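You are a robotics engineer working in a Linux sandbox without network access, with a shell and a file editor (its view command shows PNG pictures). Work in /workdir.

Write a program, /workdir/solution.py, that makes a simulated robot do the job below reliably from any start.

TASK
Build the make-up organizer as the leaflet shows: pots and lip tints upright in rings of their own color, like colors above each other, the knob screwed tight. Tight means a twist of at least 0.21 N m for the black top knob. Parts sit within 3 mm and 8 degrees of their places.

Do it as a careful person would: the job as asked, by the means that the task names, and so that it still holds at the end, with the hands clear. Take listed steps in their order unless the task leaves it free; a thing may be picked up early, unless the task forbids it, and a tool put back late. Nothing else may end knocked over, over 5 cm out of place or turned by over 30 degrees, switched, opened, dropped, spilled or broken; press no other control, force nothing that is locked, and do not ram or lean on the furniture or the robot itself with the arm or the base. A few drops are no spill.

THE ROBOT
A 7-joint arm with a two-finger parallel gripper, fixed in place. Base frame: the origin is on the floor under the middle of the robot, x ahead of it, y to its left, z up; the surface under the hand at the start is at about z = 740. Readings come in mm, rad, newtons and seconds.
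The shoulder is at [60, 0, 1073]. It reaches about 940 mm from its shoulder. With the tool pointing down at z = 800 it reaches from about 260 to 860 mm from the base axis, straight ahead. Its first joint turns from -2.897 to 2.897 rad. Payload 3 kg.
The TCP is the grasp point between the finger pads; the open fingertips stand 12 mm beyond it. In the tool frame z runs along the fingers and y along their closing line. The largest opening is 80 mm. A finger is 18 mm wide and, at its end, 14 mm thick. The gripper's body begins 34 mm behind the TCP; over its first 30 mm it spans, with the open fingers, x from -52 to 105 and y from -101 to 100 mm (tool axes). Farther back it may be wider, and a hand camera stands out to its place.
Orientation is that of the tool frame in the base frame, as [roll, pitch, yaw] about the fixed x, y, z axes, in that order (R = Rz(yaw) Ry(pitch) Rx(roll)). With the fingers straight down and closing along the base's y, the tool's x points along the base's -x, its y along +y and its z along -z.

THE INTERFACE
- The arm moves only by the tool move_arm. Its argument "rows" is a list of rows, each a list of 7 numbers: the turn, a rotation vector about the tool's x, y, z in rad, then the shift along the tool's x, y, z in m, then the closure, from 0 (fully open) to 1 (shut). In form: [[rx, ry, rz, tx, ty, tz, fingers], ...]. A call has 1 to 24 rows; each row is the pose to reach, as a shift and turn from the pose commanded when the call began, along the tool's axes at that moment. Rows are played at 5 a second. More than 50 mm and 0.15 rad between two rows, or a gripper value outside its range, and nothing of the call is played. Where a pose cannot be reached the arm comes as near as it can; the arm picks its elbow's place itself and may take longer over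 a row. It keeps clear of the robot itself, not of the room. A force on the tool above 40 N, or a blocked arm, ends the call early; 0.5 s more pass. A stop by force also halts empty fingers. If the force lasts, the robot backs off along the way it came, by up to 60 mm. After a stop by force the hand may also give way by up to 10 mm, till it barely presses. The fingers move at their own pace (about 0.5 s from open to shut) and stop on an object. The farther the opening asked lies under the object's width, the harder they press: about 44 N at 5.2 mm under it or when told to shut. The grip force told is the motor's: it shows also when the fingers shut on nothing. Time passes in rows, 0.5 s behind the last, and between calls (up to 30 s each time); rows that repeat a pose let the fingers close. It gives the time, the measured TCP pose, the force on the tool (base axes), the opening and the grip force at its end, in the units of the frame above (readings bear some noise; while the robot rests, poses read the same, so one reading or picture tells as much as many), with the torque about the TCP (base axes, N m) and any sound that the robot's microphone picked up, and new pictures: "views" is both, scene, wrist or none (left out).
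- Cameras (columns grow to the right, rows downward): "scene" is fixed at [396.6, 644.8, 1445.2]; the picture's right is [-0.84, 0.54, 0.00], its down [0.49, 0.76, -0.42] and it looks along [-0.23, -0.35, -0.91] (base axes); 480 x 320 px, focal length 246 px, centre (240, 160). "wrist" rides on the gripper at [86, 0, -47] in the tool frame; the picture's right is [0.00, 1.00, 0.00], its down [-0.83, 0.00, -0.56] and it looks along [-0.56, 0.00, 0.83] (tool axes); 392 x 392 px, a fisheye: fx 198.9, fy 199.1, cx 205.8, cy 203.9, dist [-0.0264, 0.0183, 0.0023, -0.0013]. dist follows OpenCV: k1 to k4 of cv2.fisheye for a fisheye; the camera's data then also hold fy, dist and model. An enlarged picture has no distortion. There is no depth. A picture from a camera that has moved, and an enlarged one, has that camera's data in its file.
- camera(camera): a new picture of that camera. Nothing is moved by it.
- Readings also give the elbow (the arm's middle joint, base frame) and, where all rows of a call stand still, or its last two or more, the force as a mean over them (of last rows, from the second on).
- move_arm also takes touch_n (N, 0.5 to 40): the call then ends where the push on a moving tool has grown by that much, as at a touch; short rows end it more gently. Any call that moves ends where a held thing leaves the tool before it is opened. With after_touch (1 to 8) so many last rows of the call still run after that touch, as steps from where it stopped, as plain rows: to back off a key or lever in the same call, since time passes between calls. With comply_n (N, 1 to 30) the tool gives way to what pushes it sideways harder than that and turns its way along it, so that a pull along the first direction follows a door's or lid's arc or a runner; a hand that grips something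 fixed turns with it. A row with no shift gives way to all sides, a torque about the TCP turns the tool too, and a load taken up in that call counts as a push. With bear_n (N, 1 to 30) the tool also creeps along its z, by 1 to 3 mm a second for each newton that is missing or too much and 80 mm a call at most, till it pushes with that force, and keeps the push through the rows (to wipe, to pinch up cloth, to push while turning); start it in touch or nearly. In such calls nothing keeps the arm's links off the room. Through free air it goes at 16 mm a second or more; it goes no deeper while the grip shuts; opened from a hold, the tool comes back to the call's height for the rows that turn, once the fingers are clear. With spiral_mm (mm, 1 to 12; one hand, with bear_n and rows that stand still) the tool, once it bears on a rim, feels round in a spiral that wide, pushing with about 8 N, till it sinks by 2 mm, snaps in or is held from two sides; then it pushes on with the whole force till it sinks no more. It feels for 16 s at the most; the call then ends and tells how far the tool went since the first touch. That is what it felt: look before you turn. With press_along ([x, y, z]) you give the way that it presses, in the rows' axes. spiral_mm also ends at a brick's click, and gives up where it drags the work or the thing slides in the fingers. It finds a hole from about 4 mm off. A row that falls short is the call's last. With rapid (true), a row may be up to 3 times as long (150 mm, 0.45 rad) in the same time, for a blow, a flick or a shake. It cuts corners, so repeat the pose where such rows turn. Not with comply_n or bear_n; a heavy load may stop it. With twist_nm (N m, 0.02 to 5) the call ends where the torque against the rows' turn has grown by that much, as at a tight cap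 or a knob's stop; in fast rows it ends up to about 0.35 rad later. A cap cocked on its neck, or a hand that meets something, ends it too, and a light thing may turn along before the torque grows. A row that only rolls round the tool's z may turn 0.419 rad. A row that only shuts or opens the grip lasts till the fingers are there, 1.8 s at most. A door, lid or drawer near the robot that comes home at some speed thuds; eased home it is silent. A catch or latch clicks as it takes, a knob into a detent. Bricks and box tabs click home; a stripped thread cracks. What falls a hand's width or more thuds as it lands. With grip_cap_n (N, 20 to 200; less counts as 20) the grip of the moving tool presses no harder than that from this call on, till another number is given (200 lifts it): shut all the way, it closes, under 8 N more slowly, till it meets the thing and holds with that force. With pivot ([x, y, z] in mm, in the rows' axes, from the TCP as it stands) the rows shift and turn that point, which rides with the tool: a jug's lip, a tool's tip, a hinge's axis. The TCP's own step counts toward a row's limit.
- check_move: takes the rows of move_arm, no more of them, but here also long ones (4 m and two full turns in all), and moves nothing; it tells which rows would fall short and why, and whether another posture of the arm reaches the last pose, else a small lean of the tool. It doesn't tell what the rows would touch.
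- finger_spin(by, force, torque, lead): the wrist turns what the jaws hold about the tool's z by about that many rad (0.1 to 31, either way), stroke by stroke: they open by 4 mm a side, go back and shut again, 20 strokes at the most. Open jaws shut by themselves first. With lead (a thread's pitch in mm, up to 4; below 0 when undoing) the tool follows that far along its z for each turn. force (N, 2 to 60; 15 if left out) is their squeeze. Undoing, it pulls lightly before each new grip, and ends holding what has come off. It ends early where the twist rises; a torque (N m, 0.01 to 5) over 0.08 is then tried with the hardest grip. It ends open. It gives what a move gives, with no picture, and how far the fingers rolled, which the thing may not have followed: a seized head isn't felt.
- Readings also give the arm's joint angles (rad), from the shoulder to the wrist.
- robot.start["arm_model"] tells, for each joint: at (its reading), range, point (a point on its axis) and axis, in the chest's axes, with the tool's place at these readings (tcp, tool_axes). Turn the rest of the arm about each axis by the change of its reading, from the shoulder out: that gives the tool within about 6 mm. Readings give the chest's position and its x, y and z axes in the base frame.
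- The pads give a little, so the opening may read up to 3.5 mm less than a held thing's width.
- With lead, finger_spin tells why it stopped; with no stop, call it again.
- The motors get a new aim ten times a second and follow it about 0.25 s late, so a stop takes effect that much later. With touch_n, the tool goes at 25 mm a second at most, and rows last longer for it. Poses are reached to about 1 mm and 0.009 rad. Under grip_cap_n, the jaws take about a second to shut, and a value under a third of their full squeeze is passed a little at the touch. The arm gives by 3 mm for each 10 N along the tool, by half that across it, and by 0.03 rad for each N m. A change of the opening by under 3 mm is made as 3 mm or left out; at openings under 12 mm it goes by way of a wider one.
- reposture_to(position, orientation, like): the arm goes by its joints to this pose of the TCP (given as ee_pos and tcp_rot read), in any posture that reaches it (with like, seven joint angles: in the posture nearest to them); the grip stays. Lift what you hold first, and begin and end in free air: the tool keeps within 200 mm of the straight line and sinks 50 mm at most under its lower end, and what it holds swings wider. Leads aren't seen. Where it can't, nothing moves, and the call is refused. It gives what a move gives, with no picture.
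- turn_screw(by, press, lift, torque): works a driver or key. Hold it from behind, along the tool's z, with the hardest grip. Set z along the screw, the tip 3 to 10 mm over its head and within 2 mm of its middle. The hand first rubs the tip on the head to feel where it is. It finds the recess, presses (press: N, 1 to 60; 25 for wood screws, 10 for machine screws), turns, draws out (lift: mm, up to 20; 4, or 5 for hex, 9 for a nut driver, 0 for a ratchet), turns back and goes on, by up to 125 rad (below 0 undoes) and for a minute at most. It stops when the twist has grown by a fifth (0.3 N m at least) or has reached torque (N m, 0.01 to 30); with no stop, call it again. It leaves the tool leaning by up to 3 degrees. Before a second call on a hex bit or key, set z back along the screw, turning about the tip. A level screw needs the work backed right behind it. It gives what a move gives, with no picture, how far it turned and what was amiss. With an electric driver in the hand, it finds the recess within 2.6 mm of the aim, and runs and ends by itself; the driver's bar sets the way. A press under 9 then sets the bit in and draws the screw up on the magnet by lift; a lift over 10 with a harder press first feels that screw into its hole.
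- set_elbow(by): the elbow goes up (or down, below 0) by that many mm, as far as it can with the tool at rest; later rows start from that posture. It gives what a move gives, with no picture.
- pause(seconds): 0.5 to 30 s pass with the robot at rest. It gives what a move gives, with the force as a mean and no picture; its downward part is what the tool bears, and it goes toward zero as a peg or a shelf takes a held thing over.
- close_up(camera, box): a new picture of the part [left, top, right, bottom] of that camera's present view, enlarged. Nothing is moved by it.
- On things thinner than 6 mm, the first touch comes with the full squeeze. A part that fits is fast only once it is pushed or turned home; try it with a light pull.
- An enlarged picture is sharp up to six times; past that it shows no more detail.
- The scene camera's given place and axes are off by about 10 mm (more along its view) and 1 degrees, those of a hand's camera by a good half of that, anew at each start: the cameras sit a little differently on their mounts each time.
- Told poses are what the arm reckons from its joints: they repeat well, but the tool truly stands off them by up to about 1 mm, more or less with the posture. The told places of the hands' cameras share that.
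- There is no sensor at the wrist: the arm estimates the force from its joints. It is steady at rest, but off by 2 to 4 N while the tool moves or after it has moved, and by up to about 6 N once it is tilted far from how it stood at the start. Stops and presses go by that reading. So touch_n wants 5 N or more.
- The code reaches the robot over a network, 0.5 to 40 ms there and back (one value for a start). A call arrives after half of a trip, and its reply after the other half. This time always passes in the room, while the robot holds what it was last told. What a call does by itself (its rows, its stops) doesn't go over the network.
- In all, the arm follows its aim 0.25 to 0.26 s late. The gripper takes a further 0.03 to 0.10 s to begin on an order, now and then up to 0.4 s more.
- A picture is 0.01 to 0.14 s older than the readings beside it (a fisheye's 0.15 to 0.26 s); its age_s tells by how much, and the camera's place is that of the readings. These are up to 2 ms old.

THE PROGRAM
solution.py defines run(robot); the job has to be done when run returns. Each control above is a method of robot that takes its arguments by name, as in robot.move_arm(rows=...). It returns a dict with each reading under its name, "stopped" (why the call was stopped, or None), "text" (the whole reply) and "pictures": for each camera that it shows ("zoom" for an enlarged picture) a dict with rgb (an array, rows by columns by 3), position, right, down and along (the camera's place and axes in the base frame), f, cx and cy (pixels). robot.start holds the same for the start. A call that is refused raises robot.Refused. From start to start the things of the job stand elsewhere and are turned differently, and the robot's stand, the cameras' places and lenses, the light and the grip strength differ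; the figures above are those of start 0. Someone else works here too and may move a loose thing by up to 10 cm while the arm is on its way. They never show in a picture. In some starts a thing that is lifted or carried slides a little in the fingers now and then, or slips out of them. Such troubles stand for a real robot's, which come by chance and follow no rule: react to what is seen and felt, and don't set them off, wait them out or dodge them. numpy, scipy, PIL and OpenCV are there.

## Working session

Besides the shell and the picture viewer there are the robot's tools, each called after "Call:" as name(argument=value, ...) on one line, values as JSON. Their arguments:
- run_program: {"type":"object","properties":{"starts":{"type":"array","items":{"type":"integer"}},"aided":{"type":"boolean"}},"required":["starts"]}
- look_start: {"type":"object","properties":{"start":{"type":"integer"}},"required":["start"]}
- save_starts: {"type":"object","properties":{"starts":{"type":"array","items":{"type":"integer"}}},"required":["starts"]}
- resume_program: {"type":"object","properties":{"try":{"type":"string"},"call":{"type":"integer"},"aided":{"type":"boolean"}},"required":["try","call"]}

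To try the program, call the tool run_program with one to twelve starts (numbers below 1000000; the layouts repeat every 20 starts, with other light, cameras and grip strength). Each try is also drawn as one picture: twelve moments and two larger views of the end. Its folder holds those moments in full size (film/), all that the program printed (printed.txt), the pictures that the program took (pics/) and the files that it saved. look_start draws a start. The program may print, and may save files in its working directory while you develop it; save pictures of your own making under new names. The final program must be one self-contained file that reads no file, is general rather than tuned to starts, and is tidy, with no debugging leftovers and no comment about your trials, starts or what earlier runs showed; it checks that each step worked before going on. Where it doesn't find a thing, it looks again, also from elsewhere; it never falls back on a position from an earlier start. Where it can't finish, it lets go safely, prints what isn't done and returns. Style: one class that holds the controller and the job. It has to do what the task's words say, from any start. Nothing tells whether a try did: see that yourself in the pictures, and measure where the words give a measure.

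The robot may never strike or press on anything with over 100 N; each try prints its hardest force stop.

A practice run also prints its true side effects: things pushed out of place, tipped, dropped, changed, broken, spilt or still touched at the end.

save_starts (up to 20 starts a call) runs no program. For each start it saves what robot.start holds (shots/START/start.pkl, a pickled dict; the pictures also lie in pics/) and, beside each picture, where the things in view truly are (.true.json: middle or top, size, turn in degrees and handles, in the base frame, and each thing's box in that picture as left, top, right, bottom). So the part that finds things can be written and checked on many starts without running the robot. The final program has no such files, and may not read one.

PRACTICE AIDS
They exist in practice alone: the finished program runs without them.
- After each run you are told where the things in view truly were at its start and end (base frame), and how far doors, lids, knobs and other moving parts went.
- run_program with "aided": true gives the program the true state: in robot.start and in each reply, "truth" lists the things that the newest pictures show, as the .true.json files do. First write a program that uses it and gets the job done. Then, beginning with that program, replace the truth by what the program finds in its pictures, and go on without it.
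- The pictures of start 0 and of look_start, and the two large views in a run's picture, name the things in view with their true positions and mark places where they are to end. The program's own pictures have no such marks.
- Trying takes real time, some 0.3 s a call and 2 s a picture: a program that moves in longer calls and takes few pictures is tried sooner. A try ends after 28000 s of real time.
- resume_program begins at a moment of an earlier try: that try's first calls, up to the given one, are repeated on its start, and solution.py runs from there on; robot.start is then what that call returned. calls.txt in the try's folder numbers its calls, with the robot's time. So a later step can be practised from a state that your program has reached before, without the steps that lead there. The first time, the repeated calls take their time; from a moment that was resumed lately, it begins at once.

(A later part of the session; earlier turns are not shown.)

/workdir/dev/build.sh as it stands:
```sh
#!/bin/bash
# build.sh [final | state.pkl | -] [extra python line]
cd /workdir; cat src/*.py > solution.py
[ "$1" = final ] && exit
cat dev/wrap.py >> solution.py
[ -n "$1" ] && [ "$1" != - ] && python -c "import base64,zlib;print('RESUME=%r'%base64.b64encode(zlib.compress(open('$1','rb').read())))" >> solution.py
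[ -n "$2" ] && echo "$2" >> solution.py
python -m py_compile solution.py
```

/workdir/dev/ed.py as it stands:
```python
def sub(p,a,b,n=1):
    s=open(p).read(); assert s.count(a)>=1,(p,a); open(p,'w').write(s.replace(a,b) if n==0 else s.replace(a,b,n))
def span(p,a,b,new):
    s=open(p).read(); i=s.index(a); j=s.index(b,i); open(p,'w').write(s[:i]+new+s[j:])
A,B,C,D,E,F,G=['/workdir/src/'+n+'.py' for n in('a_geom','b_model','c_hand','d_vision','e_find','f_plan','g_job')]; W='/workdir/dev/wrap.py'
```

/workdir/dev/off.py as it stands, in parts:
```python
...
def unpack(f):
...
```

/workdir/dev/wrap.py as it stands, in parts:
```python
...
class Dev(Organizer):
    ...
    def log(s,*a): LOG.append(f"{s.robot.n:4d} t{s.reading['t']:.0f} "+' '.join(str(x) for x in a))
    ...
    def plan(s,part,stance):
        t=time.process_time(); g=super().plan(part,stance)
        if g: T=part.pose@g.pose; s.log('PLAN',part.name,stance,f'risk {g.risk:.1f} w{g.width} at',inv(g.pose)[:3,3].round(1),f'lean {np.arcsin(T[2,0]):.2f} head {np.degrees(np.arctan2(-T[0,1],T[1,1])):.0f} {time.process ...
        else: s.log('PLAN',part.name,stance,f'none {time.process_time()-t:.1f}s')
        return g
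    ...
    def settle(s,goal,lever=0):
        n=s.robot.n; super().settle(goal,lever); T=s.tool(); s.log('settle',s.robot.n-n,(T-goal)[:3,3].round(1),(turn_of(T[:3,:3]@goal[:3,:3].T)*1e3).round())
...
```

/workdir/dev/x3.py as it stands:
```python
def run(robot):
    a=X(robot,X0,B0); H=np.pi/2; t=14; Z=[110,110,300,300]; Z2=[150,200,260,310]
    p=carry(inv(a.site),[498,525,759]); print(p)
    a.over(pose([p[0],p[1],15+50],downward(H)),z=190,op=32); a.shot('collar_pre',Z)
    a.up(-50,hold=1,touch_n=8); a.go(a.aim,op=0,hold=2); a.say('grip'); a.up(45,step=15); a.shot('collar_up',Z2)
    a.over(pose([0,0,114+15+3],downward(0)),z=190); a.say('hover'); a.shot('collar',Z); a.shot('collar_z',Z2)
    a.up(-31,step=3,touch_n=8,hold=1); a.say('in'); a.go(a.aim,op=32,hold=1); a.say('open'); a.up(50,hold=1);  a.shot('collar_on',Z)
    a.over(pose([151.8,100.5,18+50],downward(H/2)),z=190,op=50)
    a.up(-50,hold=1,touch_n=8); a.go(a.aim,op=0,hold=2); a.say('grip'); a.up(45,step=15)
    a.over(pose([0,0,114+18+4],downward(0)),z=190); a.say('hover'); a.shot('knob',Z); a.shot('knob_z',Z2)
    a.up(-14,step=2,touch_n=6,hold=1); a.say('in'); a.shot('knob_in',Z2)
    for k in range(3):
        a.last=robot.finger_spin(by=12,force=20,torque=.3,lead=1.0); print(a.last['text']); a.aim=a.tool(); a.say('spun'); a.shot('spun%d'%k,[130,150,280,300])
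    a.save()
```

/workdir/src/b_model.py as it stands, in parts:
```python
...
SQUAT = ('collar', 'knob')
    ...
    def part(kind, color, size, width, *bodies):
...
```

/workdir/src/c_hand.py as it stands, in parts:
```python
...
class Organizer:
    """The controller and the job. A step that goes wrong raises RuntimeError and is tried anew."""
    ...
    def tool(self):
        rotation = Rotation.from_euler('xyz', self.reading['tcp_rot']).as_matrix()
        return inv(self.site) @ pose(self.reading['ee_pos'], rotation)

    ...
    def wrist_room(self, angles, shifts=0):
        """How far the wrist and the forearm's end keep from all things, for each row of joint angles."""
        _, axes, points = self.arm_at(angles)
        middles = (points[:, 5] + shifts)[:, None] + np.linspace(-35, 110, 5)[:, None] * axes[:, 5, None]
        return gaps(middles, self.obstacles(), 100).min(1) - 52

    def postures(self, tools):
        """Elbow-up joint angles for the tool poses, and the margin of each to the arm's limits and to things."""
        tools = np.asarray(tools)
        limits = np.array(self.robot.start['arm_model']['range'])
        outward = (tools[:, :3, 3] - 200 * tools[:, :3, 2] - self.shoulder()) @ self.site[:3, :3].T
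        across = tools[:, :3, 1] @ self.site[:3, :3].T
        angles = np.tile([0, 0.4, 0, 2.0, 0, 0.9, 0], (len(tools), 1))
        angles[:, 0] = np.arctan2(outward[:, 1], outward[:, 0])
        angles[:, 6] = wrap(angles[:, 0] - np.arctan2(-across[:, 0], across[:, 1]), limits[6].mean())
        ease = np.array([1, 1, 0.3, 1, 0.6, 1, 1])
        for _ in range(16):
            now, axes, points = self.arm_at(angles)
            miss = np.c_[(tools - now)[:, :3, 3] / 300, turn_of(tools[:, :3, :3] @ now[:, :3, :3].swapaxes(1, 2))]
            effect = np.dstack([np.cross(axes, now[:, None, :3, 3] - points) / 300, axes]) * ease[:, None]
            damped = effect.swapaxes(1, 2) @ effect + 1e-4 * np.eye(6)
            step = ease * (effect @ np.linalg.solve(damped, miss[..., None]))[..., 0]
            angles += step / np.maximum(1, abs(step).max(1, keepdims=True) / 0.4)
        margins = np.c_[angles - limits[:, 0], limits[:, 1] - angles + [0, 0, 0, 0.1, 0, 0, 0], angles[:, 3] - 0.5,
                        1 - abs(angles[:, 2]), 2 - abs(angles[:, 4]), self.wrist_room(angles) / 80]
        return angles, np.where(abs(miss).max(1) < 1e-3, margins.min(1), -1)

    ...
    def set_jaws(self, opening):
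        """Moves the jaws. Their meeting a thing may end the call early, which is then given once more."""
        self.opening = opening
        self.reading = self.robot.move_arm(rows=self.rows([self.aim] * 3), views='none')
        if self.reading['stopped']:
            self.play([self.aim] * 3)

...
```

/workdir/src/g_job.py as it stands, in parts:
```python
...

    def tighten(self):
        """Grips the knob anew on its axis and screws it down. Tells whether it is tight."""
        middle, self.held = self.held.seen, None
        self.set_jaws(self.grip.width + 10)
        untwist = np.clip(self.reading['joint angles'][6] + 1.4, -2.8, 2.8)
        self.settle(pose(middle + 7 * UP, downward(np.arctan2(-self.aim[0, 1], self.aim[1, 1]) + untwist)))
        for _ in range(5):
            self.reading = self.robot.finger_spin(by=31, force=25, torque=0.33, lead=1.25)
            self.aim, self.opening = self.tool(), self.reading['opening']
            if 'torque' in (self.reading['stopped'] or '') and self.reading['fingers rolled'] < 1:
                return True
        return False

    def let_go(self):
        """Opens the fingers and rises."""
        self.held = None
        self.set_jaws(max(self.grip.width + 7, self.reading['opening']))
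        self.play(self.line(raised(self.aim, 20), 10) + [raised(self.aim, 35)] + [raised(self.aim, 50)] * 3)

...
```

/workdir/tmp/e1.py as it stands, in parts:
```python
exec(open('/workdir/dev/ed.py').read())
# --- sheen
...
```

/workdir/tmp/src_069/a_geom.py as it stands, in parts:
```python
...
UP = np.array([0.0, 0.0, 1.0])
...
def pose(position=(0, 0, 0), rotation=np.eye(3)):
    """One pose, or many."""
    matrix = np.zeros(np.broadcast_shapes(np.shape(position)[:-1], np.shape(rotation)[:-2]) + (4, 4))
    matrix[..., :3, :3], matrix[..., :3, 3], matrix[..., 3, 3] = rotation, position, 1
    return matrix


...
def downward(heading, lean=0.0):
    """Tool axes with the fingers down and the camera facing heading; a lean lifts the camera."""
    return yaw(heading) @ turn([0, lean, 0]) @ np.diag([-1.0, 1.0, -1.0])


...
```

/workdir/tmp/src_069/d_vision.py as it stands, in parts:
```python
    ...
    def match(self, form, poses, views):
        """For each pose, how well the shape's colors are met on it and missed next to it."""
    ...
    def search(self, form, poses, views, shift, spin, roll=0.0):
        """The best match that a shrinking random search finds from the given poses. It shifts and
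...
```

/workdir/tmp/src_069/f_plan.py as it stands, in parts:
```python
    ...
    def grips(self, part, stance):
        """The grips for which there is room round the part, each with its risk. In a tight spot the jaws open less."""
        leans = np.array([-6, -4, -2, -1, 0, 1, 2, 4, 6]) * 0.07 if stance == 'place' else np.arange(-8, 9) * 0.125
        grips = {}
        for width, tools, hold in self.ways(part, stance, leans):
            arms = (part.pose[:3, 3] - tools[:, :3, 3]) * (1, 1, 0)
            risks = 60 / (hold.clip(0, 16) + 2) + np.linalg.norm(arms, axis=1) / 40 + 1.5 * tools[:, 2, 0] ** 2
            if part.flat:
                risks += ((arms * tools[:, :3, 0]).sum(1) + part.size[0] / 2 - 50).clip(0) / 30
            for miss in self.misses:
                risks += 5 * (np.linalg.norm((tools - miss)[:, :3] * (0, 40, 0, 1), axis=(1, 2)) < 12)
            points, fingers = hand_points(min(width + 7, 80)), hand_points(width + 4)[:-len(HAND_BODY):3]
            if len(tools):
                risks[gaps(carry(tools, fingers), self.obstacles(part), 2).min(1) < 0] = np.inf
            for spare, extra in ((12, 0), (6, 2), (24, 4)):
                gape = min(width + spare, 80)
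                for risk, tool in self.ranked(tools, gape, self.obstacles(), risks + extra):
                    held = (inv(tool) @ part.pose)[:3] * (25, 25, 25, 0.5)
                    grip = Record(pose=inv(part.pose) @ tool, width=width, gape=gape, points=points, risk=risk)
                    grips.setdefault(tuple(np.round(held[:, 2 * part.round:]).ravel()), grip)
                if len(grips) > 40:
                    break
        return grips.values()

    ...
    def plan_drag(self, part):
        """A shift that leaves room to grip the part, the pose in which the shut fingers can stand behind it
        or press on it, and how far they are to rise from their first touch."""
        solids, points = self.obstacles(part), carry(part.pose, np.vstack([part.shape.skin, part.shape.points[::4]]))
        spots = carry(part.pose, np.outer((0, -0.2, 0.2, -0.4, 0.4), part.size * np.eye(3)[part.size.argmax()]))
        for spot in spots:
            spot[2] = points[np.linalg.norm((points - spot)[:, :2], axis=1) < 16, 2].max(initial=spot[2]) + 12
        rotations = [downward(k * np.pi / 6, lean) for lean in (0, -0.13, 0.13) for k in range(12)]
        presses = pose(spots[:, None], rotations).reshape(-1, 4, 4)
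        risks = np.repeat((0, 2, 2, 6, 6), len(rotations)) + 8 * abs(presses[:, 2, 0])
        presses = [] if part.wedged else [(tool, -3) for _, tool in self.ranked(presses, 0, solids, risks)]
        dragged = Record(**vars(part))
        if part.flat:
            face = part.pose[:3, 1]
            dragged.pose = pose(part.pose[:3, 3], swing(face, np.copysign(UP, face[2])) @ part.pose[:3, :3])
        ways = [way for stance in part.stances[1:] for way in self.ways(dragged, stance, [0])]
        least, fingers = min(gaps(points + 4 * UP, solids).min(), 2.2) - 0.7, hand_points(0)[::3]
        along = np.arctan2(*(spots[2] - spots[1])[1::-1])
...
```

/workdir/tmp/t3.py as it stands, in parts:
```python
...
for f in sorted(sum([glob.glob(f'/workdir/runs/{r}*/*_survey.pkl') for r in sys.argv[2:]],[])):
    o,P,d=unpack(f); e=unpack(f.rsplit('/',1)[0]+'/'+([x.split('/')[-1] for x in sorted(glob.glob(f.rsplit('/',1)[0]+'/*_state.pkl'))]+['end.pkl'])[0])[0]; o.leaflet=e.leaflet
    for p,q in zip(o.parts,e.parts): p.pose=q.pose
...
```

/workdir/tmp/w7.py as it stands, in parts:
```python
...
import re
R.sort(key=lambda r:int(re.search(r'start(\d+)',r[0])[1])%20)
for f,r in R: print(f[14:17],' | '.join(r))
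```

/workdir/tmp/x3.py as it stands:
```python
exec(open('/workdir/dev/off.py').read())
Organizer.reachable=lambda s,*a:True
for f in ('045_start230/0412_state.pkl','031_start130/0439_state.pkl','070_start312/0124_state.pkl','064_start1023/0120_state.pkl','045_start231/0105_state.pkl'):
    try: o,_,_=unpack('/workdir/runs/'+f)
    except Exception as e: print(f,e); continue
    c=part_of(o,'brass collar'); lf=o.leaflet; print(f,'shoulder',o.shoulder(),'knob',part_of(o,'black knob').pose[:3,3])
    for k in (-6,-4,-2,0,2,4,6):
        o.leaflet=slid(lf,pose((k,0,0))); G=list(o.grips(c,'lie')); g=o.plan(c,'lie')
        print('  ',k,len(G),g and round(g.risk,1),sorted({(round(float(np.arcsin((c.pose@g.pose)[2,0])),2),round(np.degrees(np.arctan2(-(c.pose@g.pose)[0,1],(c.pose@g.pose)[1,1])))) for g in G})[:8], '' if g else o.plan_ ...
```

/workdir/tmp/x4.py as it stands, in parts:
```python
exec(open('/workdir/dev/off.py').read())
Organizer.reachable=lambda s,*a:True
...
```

```bash
cd /workdir; python - <<'EOF'
exec(open('/workdir/dev/ed.py').read())
sub(C,"self.wrist_room(angles) / 80]","(self.wrist_room(angles) + 7) / 80]")
sub(F,"""        leans = np.array([-6, -4, -2, -1, 0, 1, 2, 4, 6]) * 0.07 if stance == 'place' else np.arange(-8, 9) * 0.125
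""","""        leans = np.linspace(-1, 1, 49 if part.kind in SQUAT else 17)
        if stance == 'place':
            leans = np.array([-6, -4, -2, -1, 0, 1, 2, 4, 6]) * 0.07
""")
sub(F,"for lean in (0, -0.13, 0.13) for k","for lean in (0, -0.13, 0.13, -0.38, 0.38) for k")
sub(F,"+ 8 * abs(presses[:, 2, 0])","+ 60 * presses[:, 2, 0] ** 2")
EOF
time python tmp/x3.py 2>&1 | cut -c1-150 | head -24
```

```text
045_start230/0412_state.pkl shoulder [-662.86  -43.56  320.34] knob [146.01 -65.9   10.99]
   -6 0 None [] None
   -4 2 13.5 [(0.46, -179), (0.5, -179)] 
   -2 2 13.5 [(0.46, -179), (0.5, -179)] 
   0 4 12.1 [(0.46, -179), (0.5, -179)] 
   2 6 11.1 [(0.42, -179), (0.46, -179), (0.5, -179)] 
   4 7 10.5 [(0.42, -179), (0.46, -179), (0.5, -179)] 
   6 11 9.6 [(0.37, -179), (0.42, -179), (0.46, -179), (0.5, -179)] 
031_start130/0439_state.pkl shoulder [-662.95  -43.3   319.48] knob [145.88 -65.84  11.1 ]
   -6 0 None [] None
   -4 2 13.5 [(0.46, -179), (0.5, -179)] 
   -2 2 13.3 [(0.46, -179), (0.5, -179)] 
   0 4 12.8 [(0.46, -179), (0.5, -179)] 
   2 6 11.9 [(0.42, -179), (0.46, -179), (0.5, -179)] 
   4 8 10.3 [(0.42, -179), (0.46, -179), (0.5, -179)] 
   6 13 10.3 [(0.37, -179), (0.42, -179), (0.46, -179), (0.5, -179), (0.54, 160)] 
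070_start312/0124_state.pkl shoulder [-613.01   56.88  320.68] knob [129.93 -60.69  11.17]
   -6 13 8.6 [(-0.33, 3), (-0.29, 3), (-0.25, 3), (-0.21, 3), (-0.17, 3)] 
   -4 16 8.0 [(-0.33, 3), (-0.29, 3), (-0.25, 3), (-0.21, 3), (-0.17, 3), (-0.13, 3)] 
   -2 18 8.0 [(-0.33, 3), (-0.29, 3), (-0.25, 3), (-0.21, 3), (-0.17, 3), (-0.13, 3), (-0.08, 3)] 
   0 19 7.9 [(-0.33, 3), (-0.29, 3), (-0.25, 3), (-0.21, 3), (-0.17, 3), (-0.13, 3), (-0.08, 3), (-0.04, 3)] 
   2 19 7.9 [(-0.33, 3), (-0.29, 3), (-0.25, 3), (-0.21, 3), (-0.17, 3), (-0.13, 3), (-0.08, 3), (-0.04, 3)] 
   4 20 7.9 [(-0.33, 3), (-0.29, 3), (-0.25, 3), (-0.21, 3), (-0.17, 3), (-0.13, 3), (-0.08, 3), (-0.04, 3)] 
   6 21 7.9 [(-0.33, 3), (-0.29, 3), (-0.25, 3), (-0.21, 3), (-0.17, 3), (-0.13, 3), (-0.08, 3), (-0.04, 3)] 
real	0m37.485s
user	0m37.209s
sys	0m0.200s
```

```bash
cd /workdir
cat > tmp/x5.py <<'EOF'
import os; os.environ['OMP_NUM_THREADS']=os.environ['OPENBLAS_NUM_THREADS']='1'
exec(open('/workdir/dev/off.py').read())
import re
Organizer.reachable=lambda s,*a:True
runs={}
for f in sorted(glob.glob('/workdir/runs/0[2-6]*/log.txt')):
    n=int(f.split('/')[-2][:3]); L=open(f).read()
    if 26<=n<=62 and L.count('place True')>=17 and 'FORCED' not in L and glob.glob(f[:-7]+'*_state.pkl'): runs[int(re.search(r'start(\d+)',f)[1])%20]=f
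print(sorted(runs))
for lay in sorted(runs)[int(sys.argv[1])::2]:
    if lay in(2,3,4,6,19,11,13,14): continue
    f=runs[lay]; states=sorted(glob.glob(f[:-7]+'*_state.pkl')); out=[]; count=0
    for l in open(f):
        m=re.match(r'\s*(\d+) t\d+ PLAN (.*) (place|stand|lie|upend|prop) risk (\S+)',l)
        if not m: continue
        s=[s for s in states if int(s.split('/')[-1][:4])<=int(m[1])][-1]
        try: o,_,_=unpack(s)
        except Exception as e: out.append(repr(e)); break
        ps=[p for p in o.parts if p.name==m[2] and not p.done and p.pose is not None]
        if not ps: continue
        g=next((g for p in ps for g in [o.plan(p,m[3])] if g),None); count+=1
        if not g or g.risk>float(m[4])+2: out.append((m[1],m[2],m[3],m[4],g and round(float(g.risk),1)))
    print(lay,f.split('/')[-2],count,out,flush=True)
EOF
(timeout 560 python tmp/x5.py 0 > tmp/x5a.txt 2>&1 &  timeout 560 python tmp/x5.py 1 > tmp/x5b.txt 2>&1; wait); cat tmp/x5a.txt tmp/x5b.txt
```

```text
[0, 1, 2, 4, 6, 7, 8, 9, 10, 11, 12, 13, 14, 15, 16, 17]
0 034_start140 20 []
8 045_start228 23 []
10 045_start230 24 [('413', 'brass collar', 'lie', '9.6', 12.1)]
12 046_start232 26 []
16 046_start236 20 []
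[0, 1, 2, 4, 6, 7, 8, 9, 10, 11, 12, 13, 14, 15, 16, 17]
1 031_start121 20 []
7 045_start227 23 []
9 062_start1049 19 []
15 046_start235 19 []
17 062_start1057 20 []
```

```bash
cd /workdir; cp -r src tmp/src_071; dev/build.sh - "TROUBLES=6; WALL=20000; LIMIT=1300"
```

```text
(no output)
```

Call:
run_program(starts=[310,315,265,278], aided=true)

```text
start 310: the program ran to its end; ended at 1388 s after 675 calls; force stops 0; side effects: none; picture: runs/071_start310/film.png
truly, at the start (base frame, mm): long side rail middle [368.0, 721.0, 767.0], turned 45.0 degrees; white divider middle [258.0, 612.0, 775.0], turned 45.0 degrees; long side rail middle [392.0, 697.0, 767.0], turned 45.0 degrees; white divider middle [283.0, 587.0, 775.0], turned 45.0 degrees; long side rail middle [417.0, 672.0, 767.0], turned 45.0 degrees; white divider middle [307.0, 562.0, 775.0], turned 45.0 degrees; long side rail middle [442.0, 647.0, 767.0], turned 45.0 degrees; white divider middle [332.0, 537.0, 775.0], turned 45.0 degrees; red blush pot middle [735.0, 314.0, 756.0], turned -96.0 degrees; pink blush pot middle [518.0, 313.0, 768.0], turned -45.0 degrees; orange blush pot middle [520.0, 200.0, 760.0], turned 132.0 degrees; purple blush pot middle [460.0, 287.0, 756.0], turned -133.0 degrees; round upper tier middle [691.0, 422.0, 763.0], turned 45.0 degrees; brass collar middle [549.0, 695.0, 750.0], turned -45.0 degrees; red lip tint middle [300.0, 438.0, 775.0], turned -11.0 degrees; pink lip tint middle [345.0, 410.0, 775.0], turned 77.0 degrees
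truly, at the end (base frame, mm): long side rail middle [556.0, 556.0, 781.0], turned 135.0 degrees; white divider middle [469.0, 528.0, 789.0], turned -45.0 degrees; long side rail middle [442.0, 441.0, 781.0], turned 135.0 degrees; white divider middle [530.0, 529.0, 789.0], turned -135.0 degrees; long side rail middle [555.0, 441.0, 781.0], turned 45.0 degrees; white divider middle [530.0, 468.0, 789.0], turned 135.0 degrees; long side rail middle [441.0, 555.0, 781.0], turned 45.0 degrees; white divider middle [468.0, 468.0, 789.0], turned 45.0 degrees; red blush pot middle [498.0, 440.0, 782.0], turned -125.0 degrees; pink blush pot middle [559.0, 499.0, 782.0], turned 75.0 degrees; orange blush pot middle [498.0, 558.0, 782.0], turned 69.0 degrees; purple blush pot middle [439.0, 499.0, 782.0], turned 77.0 degrees; round upper tier middle [499.0, 498.0, 829.0], turned -45.0 degrees; brass collar middle [498.0, 499.0, 847.0], turned 143.0 degrees; red lip tint middle [499.0, 453.0, 857.0], turned -71.0 degrees; pink lip tint middle [544.0, 499.0, 857.0], turned 71.0 degrees
Trying again: the brass collar cannot be gripped.
The organizer is built.
calls 675 sim 1388s wall 1606s in calls 1319s; missed 0 slid 0 fail 0

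start 315: the program ran to its end; ended at 975 s after 481 calls; force stops 0; side effects: none; picture: runs/071_start315/film.png
truly, at the start (base frame, mm): long side rail middle [262.0, 686.0, 767.0], turned 45.0 degrees; white divider middle [152.0, 576.0, 775.0], turned 45.0 degrees; long side rail middle [286.0, 661.0, 767.0], turned 45.0 degrees; white divider middle [177.0, 552.0, 775.0], turned 45.0 degrees; long side rail middle [311.0, 636.0, 767.0], turned 45.0 degrees; white divider middle [202.0, 527.0, 775.0], turned 45.0 degrees; long side rail middle [336.0, 612.0, 767.0], turned 45.0 degrees; white divider middle [226.0, 502.0, 775.0], turned 45.0 degrees; red blush pot middle [606.0, 230.0, 756.0], turned -156.0 degrees; pink blush pot middle [424.0, 272.0, 768.0], turned 130.0 degrees; orange blush pot middle [500.0, 238.0, 768.0], turned 95.0 degrees; purple blush pot middle [501.0, 334.0, 768.0], turned -45.0 degrees; round upper tier middle [616.0, 392.0, 763.0], turned -33.0 degrees; brass collar middle [535.0, 494.0, 759.0], turned 135.0 degrees; red lip tint middle [250.0, 485.0, 787.0], turned -64.0 degrees; pink lip tint middle [378.0, 243.0, 775.0], turned 132.0 degrees
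truly, at the end (base frame, mm): long side rail middle [451.0, 405.0, 781.0], turned -135.0 degrees; white divider middle [364.0, 492.0, 789.0], turned 135.0 degrees; long side rail middle [336.0, 405.0, 781.0], turned -45.0 degrees; white divider middle [424.0, 493.0, 789.0], turned -135.0 degrees; long side rail middle [451.0, 519.0, 781.0], turned -45.0 degrees; white divider middle [424.0, 432.0, 789.0], turned 135.0 degrees; long side rail middle [337.0, 520.0, 781.0], turned 45.0 degrees; white divider middle [363.0, 432.0, 789.0], turned 45.0 degrees; red blush pot middle [394.0, 402.0, 782.0], turned -156.0 degrees; pink blush pot middle [453.0, 462.0, 782.0], turned 144.0 degrees; orange blush pot middle [394.0, 521.0, 782.0], turned 49.0 degrees; purple blush pot middle [335.0, 462.0, 782.0], turned -30.0 degrees; round upper tier middle [394.0, 463.0, 829.0], turned -45.0 degrees; brass collar middle [393.0, 463.0, 847.0], turned 134.0 degrees; red lip tint middle [394.0, 418.0, 857.0], turned -64.0 degrees; pink lip tint middle [439.0, 463.0, 857.0], turned 132.0 degrees
The organizer is built.
calls 481 sim 975s wall 1275s in calls 1005s; missed 0 slid 0 fail 0

start 265: the program ran to its end; ended at 1202 s after 588 calls; force stops 0; side effects: none; picture: runs/071_start265/film.png
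truly, at the start (base frame, mm): long side rail middle [297.0, 651.0, 767.0], turned 45.0 degrees; white divider middle [187.0, 541.0, 775.0], turned 45.0 degrees; long side rail middle [322.0, 626.0, 767.0], turned 45.0 degrees; white divider middle [212.0, 516.0, 775.0], turned 45.0 degrees; long side rail middle [346.0, 601.0, 767.0], turned 45.0 degrees; white divider middle [237.0, 491.0, 775.0], turned 45.0 degrees; long side rail middle [371.0, 576.0, 767.0], turned 45.0 degrees; white divider middle [262.0, 467.0, 775.0], turned 45.0 degrees; red blush pot middle [580.0, 156.0, 756.0], turned 178.0 degrees; pink blush pot middle [369.0, 231.0, 756.0], turned -146.0 degrees; orange blush pot middle [535.0, 209.0, 768.0], turned -121.0 degrees; purple blush pot middle [502.0, 297.0, 768.0], turned -45.0 degrees; round upper tier middle [644.0, 346.0, 763.0], turned -62.0 degrees; brass collar middle [501.0, 593.0, 750.0], turned -48.0 degrees; red lip tint middle [445.0, 206.0, 787.0], turned 131.0 degrees; pink lip tint middle [385.0, 279.0, 787.0], turned -45.0 degrees
truly, at the end (base frame, mm): long side rail middle [368.0, 370.0, 781.0], turned 136.0 degrees; white divider middle [394.0, 457.0, 789.0], turned 136.0 degrees; long side rail middle [482.0, 371.0, 781.0], turned 46.0 degrees; white divider middle [454.0, 398.0, 789.0], turned -44.0 degrees; long side rail middle [481.0, 486.0, 781.0], turned -44.0 degrees; white divider middle [454.0, 458.0, 789.0], turned -134.0 degrees; long side rail middle [367.0, 485.0, 781.0], turned 46.0 degrees; white divider middle [394.0, 397.0, 789.0], turned 45.0 degrees; red blush pot middle [424.0, 369.0, 782.0], turned -167.0 degrees; pink blush pot middle [483.0, 429.0, 782.0], turned -10.0 degrees; orange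 blush pot middle [423.0, 488.0, 782.0], turned -31.0 degrees; purple blush pot middle [365.0, 428.0, 782.0], turned 136.0 degrees; round upper tier middle [425.0, 428.0, 829.0], turned -44.0 degrees; brass collar middle [424.0, 427.0, 847.0], turned 83.0 degrees; red lip tint middle [424.0, 383.0, 857.0], turned 151.0 degrees; pink lip tint middle [470.0, 429.0, 857.0], turned -45.0 degrees
The organizer is built.
calls 588 sim 1202s wall 1515s in calls 1226s; missed 0 slid 0 fail 0

start 278: the program ran to its end; ended at 1441 s after 699 calls; force stops 1, the hardest at 40 N; side effects: none; picture: runs/071_start278/film.png
truly, at the start (base frame, mm): long side rail middle [261.0, 686.0, 767.0], turned 45.0 degrees; white divider middle [152.0, 576.0, 775.0], turned 45.0 degrees; long side rail middle [286.0, 661.0, 767.0], turned 45.0 degrees; white divider middle [177.0, 552.0, 775.0], turned 45.0 degrees; long side rail middle [311.0, 636.0, 767.0], turned 45.0 degrees; white divider middle [201.0, 527.0, 775.0], turned 45.0 degrees; long side rail middle [336.0, 612.0, 767.0], turned 45.0 degrees; white divider middle [226.0, 502.0, 775.0], turned 45.0 degrees; red blush pot middle [428.0, 149.0, 760.0], turned -44.0 degrees; pink blush pot middle [431.0, 253.0, 768.0], turned 31.0 degrees; orange blush pot middle [547.0, 199.0, 756.0], turned -145.0 degrees; purple blush pot middle [472.0, 317.0, 768.0], turned 80.0 degrees; round upper tier middle [585.0, 387.0, 763.0], turned 45.0 degrees; brass collar middle [423.0, 618.0, 759.0], turned -154.0 degrees; red lip tint middle [194.0, 446.0, 787.0], turned -35.0 degrees; pink lip tint middle [129.0, 452.0, 749.0], turned 132.0 degrees
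truly, at the end (base frame, mm): long side rail middle [446.0, 521.0, 781.0], turned -45.0 degrees; white divider middle [359.0, 494.0, 789.0], turned -45.0 degrees; long side rail middle [447.0, 406.0, 781.0], turned 45.0 degrees; white divider middle [359.0, 432.0, 789.0], turned -135.0 degrees; long side rail middle [332.0, 406.0, 781.0], turned -45.0 degrees; white divider middle [419.0, 434.0, 789.0], turned -45.0 degrees; long side rail middle [332.0, 520.0, 781.0], turned 45.0 degrees; white divider middle [419.0, 493.0, 789.0], turned 45.0 degrees; pink blush pot middle [448.0, 464.0, 782.0], turned 17.0 degrees; orange blush pot middle [388.0, 523.0, 782.0], turned -40.0 degrees; purple blush pot middle [330.0, 464.0, 782.0], turned 20.0 degrees; round upper tier middle [390.0, 463.0, 829.0], turned -45.0 degrees; brass collar middle [389.0, 463.0, 847.0], turned -158.0 degrees; red lip tint middle [391.0, 418.0, 857.0], turned -35.0 degrees; pink lip tint middle [435.0, 463.0, 857.0], turned -78.0 degrees; orange lip tint middle [390.0, 507.0, 857.0], turned -112.0 degrees
Trying again: the walnut rail slipped out of the fingers.
Trying again: the walnut rail slipped out of the fingers.
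Trying again: a move was cut short: out of reach.
The organizer is built.
calls 699 sim 1441s wall 1717s in calls 1432s; missed 0 slid 3 fail 0
```

```bash
cd /workdir; for r in 071_start265 071_start278 071_start315; do echo == $r; grep -E "^   \[.* (move_arm|finger_spin)|track_base|TROUB" runs/$r/log.txt | sed -E "s/\(the readings[^|]*//; s/stopped: .*//; s/; the commanded pose is now the measured one//g" | cut -c1-170; grep align runs/$r/log.txt | sed -E 's/ t[0-9]+ align sup [0-9.]+//; s/\] \[.*/]/' | tr -s ' ' | tr '\n' ' '; echo; done; for f in runs/06[24]*/log.txt runs/04[56]*/log.txt; do echo $f $(grep track_base $f | tail -1 | sed 's/.*->//'); done
```

```text
== 071_start265
   [175 move_arm] stopped in row 3: the held thing left the tool | None | 
   [243 move_arm] stopped in row 2: the held thing left the tool | None | 
   [264 move_arm] stopped in row 3: the held thing left the tool | None | 
   [307 move_arm] stopped in row 3: the held thing left the tool | None | 
 402 t724 track_base [np.float64(0.55), np.float64(0.1)] [16.1 -0.1  0. ] ax[-0.  0.  1.] yaw3.7 -> [0. 0. 0.] ax[0. 0. 1.] yaw0.0
   [488 finger_spin] None | None | ([427.8, 427.6, 876.5], '0]]; fingers rolled: 19.373; strokes: 7')
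   [489 finger_spin] None | None | ([426.9, 427.9, 874.0], '0]]; fingers rolled: 15.708; strokes: 6')
   [490 finger_spin] the twist at the wrist rose to the torque asked for | None | ([427.0, 427.1, 874.0], '0]]; fingers rolled: 3.211; strokes: 4; 
   [491 finger_spin] the twist at the wrist rose to the torque asked for | None | ([425.2, 427.0, 873.5], '0]]; fingers rolled: 0.017; strokes: 2; 
 503 t1061 track_base [np.float64(0.66), np.float64(0.68)] [-2.2  2.3 77.2] ax[ 0. -0.  1.] yaw0.6 -> [-2.7  2.3 -0. ] ax[ 0. -0.  1.] yaw0.5
 161 [0.3 0.1 0.2]  181 [-0.4 -0.2 0. ]  203 [-0.3 0.2 0.2]  225 [-0.1 -0.1 0.1]  248 [-0.5 0. -0.1]  271 [ 0.1 0.2 -0.1]  293 [-0.1 0.2 0.1]  313 [-0.3 -0. 0.1]  332 [-0.2 0.3 0.1]  352 [-0.6 0.4 0.2]  374 [-0.6 1.2 -0.1]  428 [ 0.6 -0.4 0.2]  443 [-0.2 0.2 0.1]  462 [-0.3 0.1 0.2]  479 [-0.1 -0.4 0.3]  515 [-0.6 0.1 0.4]  534 [-0.5 0.1 0.3]  552 [-0.1 -0. 0.3]  571 [-0.6 0.3 0.3] 
== 071_start278
   [93 move_arm] stopped in row 3: the held thing left the tool | None | 
   [142 move_arm] stopped in row 3: the held thing left the tool | None | 
 142 t262 !! TROUBLE RuntimeError('the walnut rail slipped out of the fingers') 
 153 t278 track_base [np.float64(0.63), np.float64(0.62)] [-0.4 -0.2 -0.1] ax[ 0. -0.  1.] yaw0.0 -> [0. 0. 0.] ax[0. 0. 1.] yaw0.0
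   [181 move_arm] stopped in row 4: the held thing left the tool | None | 
 181 t335 !! TROUBLE RuntimeError('the walnut rail slipped out of the fingers') 
 192 t351 track_base [np.float64(0.61), np.float64(0.61)] [-0.1 -0.  -0.1] ax[ 0. -0.  1.] yaw-0.0 -> [0. 0. 0.] ax[0. 0. 1.] yaw0.0
   [499 move_arm] stopped in row 10: the force on the tool passed its limit at 40 N | None | 
   [536 finger_spin] None | None | ([391.8, 463.2, 876.6], '0]]; stops so far: 1, the hardest at 40 N; fingers rolled: 19.373; strokes: 7')
   [537 finger_spin] None | None | ([390.7, 463.5, 874.2], '0]]; stops so far: 1, the hardest at 40 N; fingers rolled: 15.708; strokes: 6')
   [538 finger_spin] the twist at the wrist rose to the torque asked for | None | ([389.8, 462.7, 873.4], '0]]; stops so far: 1, the hardest at 40 N; fingers rolled: 3.21
   [539 finger_spin] the twist at the wrist rose to the torque asked for | None | ([389.5, 462.8, 873.5], '0]]; stops so far: 1, the hardest at 40 N; fingers rolled: 0.03
 554 t1178 track_base [np.float64(0.66), np.float64(0.67)] [-2.6  1.8 77.2] ax[-0.  0.  1.] yaw0.1 -> [-2.6  1.7 -0.1] ax[-0.  0.  1.] yaw0.3
 635 t1330 !! TROUBLE RuntimeError('a move was cut short: out of reach') 
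 650 t1362 track_base [np.float64(0.61), np.float64(0.6)] [-2.8  1.8 77.1] ax[-0.  0.  1.] yaw0.1 -> [-2.6  1.7 -0.1] ax[-0.  0.  1.] yaw0.3
 98 [-0.3 -0.3 0.1]  121 [-0.2 -0.2 0.3]  262 [-0.3 0.5 0. ]  286 [-0.6 0.1 0.3]  308 [-0.2 0.6 0.1]  328 [-0.5 0.2 0.2]  350 [-0.7 0.8 -0.3]  370 [-0.1 0.6 -0.1]  390 [-0.6 0.6 -0.1]  412 [-0.1 0.2 0.3]  432 [0.2 0.7 0.3]  474 [-0.4 0.4 -0. ]  495 [-0.2 0.4 0.1]  512 [ 0.2 0. -0. ]  529 [ 0.5 0.2 -0.2]  565 [ 0.1 -0.4 0.3]  582 [-0.1 0.1 0.1]  600 [ 0.3 -0.1 0.3]  683 [ 0.2 -0.4 0.4] 
== 071_start315
   [380 finger_spin] None | None | ([393.2, 462.9, 876.1], '0]]; fingers rolled: 19.199; strokes: 7')
   [381 finger_spin] None | None | ([393.5, 463.2, 874.1], '0]]; fingers rolled: 15.708; strokes: 6')
   [382 finger_spin] the twist at the wrist rose to the torque asked for | None | ([393.3, 463.6, 874.0], '0]]; fingers rolled: 2.827; strokes: 3; 
   [383 finger_spin] the twist at the wrist rose to the torque asked for | None | ([393.8, 463.5, 874.1], '0]]; fingers rolled: 0.017; strokes: 2; 
 395 t834 track_base [np.float64(0.64), np.float64(0.63)] [ 0.2 -1.4 77.2] ax[-0. -0.  1.] yaw-0.4 -> [ 0.2 -1.1 -0.1] ax[-0. -0.  1.] yaw-0.1
 97 [0.3 0. 0.2]  115 [-0.3 -0.7 -0.1]  137 [-0.3 -0.4 0.4]  157 [-0.3 -0.2 0.1]  175 [-0.5 -0. 0.3]  197 [-0. -0. 0.1]  222 [ 0.2 0.1 -0.1]  240 [ 0.2 -0.4 0.3]  257 [-0.6 -0.3 0.1]  279 [-0.6 0.3 0.4]  298 [ 0.4 -0.4 0.2]  319 [-0. 0.1 0.3]  336 [-0.2 0.1 0.1]  353 [0.1 0.1 0.1]  372 [-0.1 0.4 -0.1]  406 [-0.3 -0.1 0.3]  424 [0. 0.4 0.2]  444 [0.1 0.1 0.3]  464 [-0.3 0.3 0.2] 
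runs/062_start1022/log.txt [0. 0. 0.] ax[0. 0. 1.] yaw0.0
runs/062_start1024/log.txt [0. 0. 0.] ax[0. 0. 1.] yaw0.0
runs/062_start1035/log.txt [-0.5 1.1 -0.2] ax[ 0. -0. 1.] yaw-0.1
runs/062_start1049/log.txt [ 0.4 -0.7 -0. ] ax[-0. -0. 1.] yaw-0.3
runs/062_start1057/log.txt [0. 0. 0.] ax[0. 0. 1.] yaw0.0
runs/062_start1114/log.txt [0. 0. 0.] ax[0. 0. 1.] yaw0.0
runs/064_start1002/log.txt [0. 0. 0.] ax[0. 0. 1.] yaw0.0
runs/064_start1006/log.txt [-1.4 0.2 -0.1] ax[-0. -0. 1.] yaw0.1
runs/064_start1023/log.txt [-0.3 -0.7 -0.1] ax[-0. -0. 1.] yaw-0.3
runs/064_start1024/log.txt [-0.6 0.8 -0. ] ax[ 0. -0. 1.] yaw-0.3
runs/064_start1044/log.txt [0. 0. 0.] ax[0. 0. 1.] yaw0.0
runs/064_start1119/log.txt [0. 0. 0.] ax[0. 0. 1.] yaw0.0
runs/045_start226/log.txt [0. 0. 0.] ax[0. 0. 1.] yaw0.0
runs/045_start227/log.txt [-1.7 -1.2 -0.2] ax[-0. -0. 1.] yaw-0.0
runs/045_start228/log.txt [0.7 0.2 0. ] ax[ 0. -0. 1.] yaw-0.3
runs/045_start229/log.txt [0. 0. 0.] ax[0. 0. 1.] yaw0.0
runs/045_start230/log.txt [0. 0. 0.] ax[0. 0. 1.] yaw0.0
runs/045_start231/log.txt [0. 0. 0.] ax[0. 0. 1.] yaw0.0
runs/046_start232/log.txt [-0.8 0.9 -0.1] ax[-0. -0. 1.] yaw-0.5
runs/046_start233/log.txt [0. 0. 0.] ax[0. 0. 1.] yaw0.0
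runs/046_start234/log.txt [-1.7 0.2 -0.1] ax[-0. -0. 1.] yaw-0.1
runs/046_start235/log.txt [-2.4 1.4 -0.1] ax[-0. -0. 1.] yaw0.4
runs/046_start236/log.txt [0. 0. 0.] ax[0. 0. 1.] yaw0.0
runs/046_start237/log.txt [0. 0. 0.] ax[0. 0. 1.] yaw0.0
```

```bash
cd /workdir; python - <<'EOF'
exec(open('/workdir/dev/ed.py').read())
span(G,"    def tighten(self):","    def let_go(self):",'''    def tighten(self):
        """Screws the knob down, and tells whether it is tight. The hand comes back to the first axis
        between its turns, as the loose base would wander along with it."""
        (x, y, z), self.held = self.held.seen + 7 * UP, None
        for _ in range(5):
            self.set_jaws(self.grip.width + 12)
            untwist = np.clip(self.reading['joint angles'][6] + 1.4, -2.8, 2.8)
            self.settle(pose((x, y, z), downward(np.arctan2(-self.aim[0, 1], self.aim[1, 1]) + untwist)))
            self.reading = self.robot.finger_spin(by=31, force=25, torque=0.33, lead=1.25)
            self.aim, z = self.tool(), self.tool()[2, 3]
            if 'torque' in (self.reading['stopped'] or '') and self.reading['fingers rolled'] < 1:
                return True
        return False

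''')
EOF
ls runs/071_start265 | grep -E "04[67]._state"; ls runs/071_start278 | grep -E "05[12]._state"; grep -n "PLAN black knob" runs/071_start2*/log.txt | cut -c1-140
```

```text
0467_state.pkl
0519_state.pkl
runs/071_start265/log.txt:195: 469 t835 PLAN black knob place risk 9.2 w30 at [-0.   0.   7.7] lean -0.07 head 135 1.1s
runs/071_start278/log.txt:202: 520 t950 PLAN black knob place risk 7.3 w30 at [ 0.6 -0.   4. ] lean 0.14 head -0 0.7s
```

```bash
cd /workdir; dev/build.sh runs/071_start265/0467_state.pkl "TROUBLES=6; WALL=16000; LIMIT=56"
```

```text
(no output)
```

Call:
resume_program(try="071_start265", call=467, aided=true)

```text
start 265: the program ran to its end; ended at 1086 s after 57 calls; force stops 0; side effects: mo lip red is still touched; picture: runs/072_start265/film.png
truly, at the start (base frame, mm): long side rail middle [297.0, 651.0, 767.0], turned 45.0 degrees; white divider middle [187.0, 541.0, 775.0], turned 45.0 degrees; long side rail middle [322.0, 626.0, 767.0], turned 45.0 degrees; white divider middle [212.0, 516.0, 775.0], turned 45.0 degrees; long side rail middle [346.0, 601.0, 767.0], turned 45.0 degrees; white divider middle [237.0, 491.0, 775.0], turned 45.0 degrees; long side rail middle [371.0, 576.0, 767.0], turned 45.0 degrees; white divider middle [262.0, 467.0, 775.0], turned 45.0 degrees; red blush pot middle [580.0, 156.0, 756.0], turned 178.0 degrees; pink blush pot middle [369.0, 231.0, 756.0], turned -146.0 degrees; orange blush pot middle [535.0, 209.0, 768.0], turned -121.0 degrees; purple blush pot middle [502.0, 297.0, 768.0], turned -45.0 degrees; round upper tier middle [644.0, 346.0, 763.0], turned -62.0 degrees; brass collar middle [501.0, 593.0, 750.0], turned -48.0 degrees; red lip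 tint middle [445.0, 206.0, 787.0], turned 131.0 degrees; pink lip tint middle [385.0, 279.0, 787.0], turned -45.0 degrees
truly, at the end (base frame, mm): long side rail middle [371.0, 370.0, 781.0], turned 135.0 degrees; white divider middle [398.0, 457.0, 789.0], turned 135.0 degrees; long side rail middle [484.0, 370.0, 781.0], turned 45.0 degrees; white divider middle [458.0, 398.0, 789.0], turned -45.0 degrees; long side rail middle [486.0, 484.0, 781.0], turned -45.0 degrees; long side rail middle [371.0, 485.0, 781.0], turned 45.0 degrees; white divider middle [397.0, 397.0, 789.0], turned 45.0 degrees; red blush pot middle [428.0, 369.0, 782.0], turned -167.0 degrees; orange blush pot middle [427.0, 487.0, 782.0], turned -31.0 degrees; purple blush pot middle [368.0, 428.0, 782.0], turned 135.0 degrees; round upper tier middle [428.0, 428.0, 829.0], turned -45.0 degrees; brass collar middle [428.0, 427.0, 847.0], turned 83.0 degrees; red lip tint middle [428.0, 382.0, 857.0], turned 150.0 degrees; pink lip tint middle [385.0, 279.0, 787.0], turned -45.0 degrees; orange lip tint middle [451.0, 269.0, 787.0], turned -146.0 degrees; purple lip tint middle [308.0, 291.0, 775.0], turned -67.0 degrees
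ABORTED
calls 524 sim 1086s wall 375s in calls 366s; missed 0 slid 0 fail 0
```

```bash
cd /workdir; sed -E "s/\(the readings[^|]*//; s/stopped: .*//; s/; the commanded pose is now the measured one//g" runs/072_start265/log.txt | cut -c1-170; dev/build.sh runs/071_start278/0519_state.pkl "TROUBLES=6; WALL=16000; LIMIT=52"
```

```text
 469 t835 PLAN black knob place risk 9.2 w30 at [-0.   0.   7.7] lean -0.07 head 135 1.4s
 472 t844 confirm black knob ok sup 0.71 match 0.54 d [0.1 0.3 0. ] -9
 475 t848 took 28.8 
 479 t855 gauge  sup 0.72 d [-0.2 -0.  -0.1] [-0.  0.  0.] wide 0.73 [-0.6 -0.   0.1] [-1. 12.  0.]  TRUE[ 3.   0.6 45.6] tilt 180/0
 479 t855 hover place [ -0.   0. 113.] lean -0.07 head 135
 479 t855 align sup 0.66 [-0.  -0.2  0.1] [-0. -0. -1.]
 482 t860 settle 3 [-0.1 -0.1 -0.8] [-4.  4. -1.]
 483 t861 height [-0.4  0.5  0.1] F [-0.9  1.1  0.7] M [-0.01 -0.06  0.11]
 486 t866 settle 2 [-0.   0.   0.4] [-2. -1. -3.]
   [487 finger_spin] None | None | ([428.0, 427.8, 874.9], '0]]; fingers rolled: 19.373; strokes: 7')
 491 t942 settle 3 [0.  0.1 0.1] [-1.  6.  2.]
   [492 finger_spin] the twist at the wrist rose to the torque asked for | None | ([428.0, 427.2, 872.9], '0]]; fingers rolled: 17.663; strokes: 9; 
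 496 t1030 settle 3 [ 0.   0.1 -0.2] [-2. -0. -3.]
   [497 finger_spin] the twist at the wrist rose to the torque asked for | None | ([427.5, 428.4, 872.8], '0]]; fingers rolled: 0.017; strokes: 2; 
 510 t1060 track_base [np.float64(0.67), np.float64(0.67)] [ 0.1 -0.7 77.3] ax[ 0. -0.  1.] yaw0.2 -> [0. 0. 0.] ax[0. 0. 1.] yaw0.0
 511 t1060 confirm black knob ok sup 0.83 match 0.28 d [-0.5 -1.   0. ] 1
 511 t1060 == delivered black knob place True 
 512 t1060 PLAN red tint place risk 5.5 w19 at [-1.  -0.  14.3] lean 0.07 head -15 3.3s
 515 t1071 confirm red tint ok sup 0.85 match 0.55 d [-0.2  0.1  0. ] 0
 518 t1075 took 18.6 
 521 t1080 gauge  sup 0.25 d [-0.2  0.2 -0.2] [ 0. -2. -0.] wide 0.69 [ 0.1  0.2 -0.4] [  0. -15.  -0.]  TRUE[ 0.2 -0.2  0.6] tilt 0/0
 521 t1080 hover place [-31. -32. 105.] lean 0.07 head 5
 521 t1080 align sup 0.71 [-0.5 -0.6  0.5] [ 0. -0. -2.]
 523 t1084 settle 2 [-0.1  0.1 -0.2] [-2.  6. -1.]
 524 t1086 height [-0.1 -0.1 -0. ] F [-0.2 -0.1  4.5] M [0.18 0.09 0.15]
```

Call:
resume_program(try="071_start278", call=519, aided=true)

```text
start 278: the program ran to its end; ended at 1194 s after 53 calls; force stops 1, the hardest at 40 N; side effects: mo lip red is still touched; picture: runs/073_start278/film.png
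truly, at the start (base frame, mm): long side rail middle [261.0, 686.0, 767.0], turned 45.0 degrees; white divider middle [152.0, 576.0, 775.0], turned 45.0 degrees; long side rail middle [286.0, 661.0, 767.0], turned 45.0 degrees; white divider middle [177.0, 552.0, 775.0], turned 45.0 degrees; long side rail middle [311.0, 636.0, 767.0], turned 45.0 degrees; white divider middle [201.0, 527.0, 775.0], turned 45.0 degrees; long side rail middle [336.0, 612.0, 767.0], turned 45.0 degrees; white divider middle [226.0, 502.0, 775.0], turned 45.0 degrees; red blush pot middle [428.0, 149.0, 760.0], turned -44.0 degrees; pink blush pot middle [431.0, 253.0, 768.0], turned 31.0 degrees; orange blush pot middle [547.0, 199.0, 756.0], turned -145.0 degrees; purple blush pot middle [472.0, 317.0, 768.0], turned 80.0 degrees; round upper tier middle [585.0, 387.0, 763.0], turned 45.0 degrees; brass collar middle [423.0, 618.0, 759.0], turned -154.0 degrees; red lip tint middle [194.0, 446.0, 787.0], turned -35.0 degrees; pink lip tint middle [129.0, 452.0, 749.0], turned 132.0 degrees
truly, at the end (base frame, mm): long side rail middle [450.0, 520.0, 781.0], turned -45.0 degrees; white divider middle [363.0, 493.0, 789.0], turned -45.0 degrees; long side rail middle [449.0, 405.0, 781.0], turned 45.0 degrees; white divider middle [361.0, 432.0, 789.0], turned -135.0 degrees; long side rail middle [335.0, 405.0, 781.0], turned -45.0 degrees; white divider middle [423.0, 432.0, 789.0], turned -45.0 degrees; long side rail middle [335.0, 520.0, 781.0], turned 45.0 degrees; white divider middle [423.0, 494.0, 789.0], turned 45.0 degrees; red blush pot middle [391.0, 404.0, 782.0], turned 86.0 degrees; pink blush pot middle [452.0, 463.0, 782.0], turned 16.0 degrees; orange blush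 pot middle [392.0, 523.0, 782.0], turned -40.0 degrees; purple blush pot middle [333.0, 463.0, 782.0], turned 20.0 degrees; round upper tier middle [393.0, 463.0, 829.0], turned -45.0 degrees; brass collar middle [393.0, 463.0, 847.0], turned -157.0 degrees; red lip tint middle [387.0, 428.0, 867.0], turned -25.0 degrees; pink lip tint middle [129.0, 451.0, 749.0], turned 132.0 degrees
ABORTED
calls 572 sim 1194s wall 341s in calls 332s; missed 0 slid 1 fail 0
```

```bash
cd /workdir; sed -E "s/\(the readings[^|]*//; s/stopped: .*//; s/; the commanded pose is now the measured one//g" runs/073_start278/log.txt | cut -c1-170
```

```text
 520 t950 PLAN black knob place risk 7.3 w30 at [ 0.6 -0.   4. ] lean 0.14 head -0 0.9s
 522 t956 confirm black knob ok sup 0.74 match 0.48 d [ 0.1 -0.1 -0. ] -6
 525 t960 took 29.3 
 529 t966 gauge  sup 0.69 d [-0.4 -0.1 -0.3] [0. 1. 0.] wide 0.71 [-0.7 -0.1 -0.1] [ 1. 21.  0.]  TRUE[-6.8  0.4 44.7] tilt 0/0
 529 t966 hover place [  0.  -0. 113.] lean 0.14 head -0
 529 t966 align sup 0.75 [ 0.4  0.1 -0.2] [-0.  1.  0.]
 532 t971 settle 3 [-0.1 -0.5 -0.1] [-0. -0. -2.]
 533 t973 height [-0.3  0.   0.3] F [0.3 0.3 2. ] M [-0.13  0.04 -0.  ]
 535 t978 settle 1 [ 0.  -0.2  0.2] [ 9. -1. -1.]
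   [536 finger_spin] None | None | ([392.1, 463.0, 875.5], '0]]; stops so far: 1, the hardest at 40 N; fingers rolled: 19.373; strokes: 7')
 539 t1053 settle 2 [-0.   0.1  0.3] [-1.  3. -3.]
   [540 finger_spin] None | None | ([391.9, 462.5, 873.7], '0]]; stops so far: 1, the hardest at 40 N; fingers rolled: 18.5; strokes: 7')
 545 t1130 settle 4 [ 0.3  0.1 -0.1] [ 2. -2. -1.]
   [546 finger_spin] the twist at the wrist rose to the torque asked for | None | ([392.7, 463.7, 873.7], '0]]; stops so far: 1, the hardest at 40 N; fingers rolled: 0.29
 561 t1171 track_base [np.float64(0.68), np.float64(0.67)] [-0.4 -0.1 77.1] ax[-0.  0.  1.] yaw-0.3 -> [0. 0. 0.] ax[0. 0. 1.] yaw0.0
 562 t1171 confirm black knob ok sup 0.72 match 0.30 d [-0.6  0.4  0. ] 1
 562 t1171 == delivered black knob place True 
 563 t1171 PLAN red tint place risk 5.5 w19 at [0.  0.  9.3] lean 0.00 head 60 3.0s
 566 t1184 confirm red tint ok sup 0.76 match 0.65 d [ 0.1 -0.2 -0. ] 0
 569 t1188 took 18.8 
 572 t1194 gauge SLID sup 0.33 d [-9.7  0.7 21.5] [  -6. -319.   -1.] wide 0.60 [-10.    0.7  21.8] [  -5. -313.   -1.]  TRUE[ 0.1 -0.3  0.2] tilt 20/18
```

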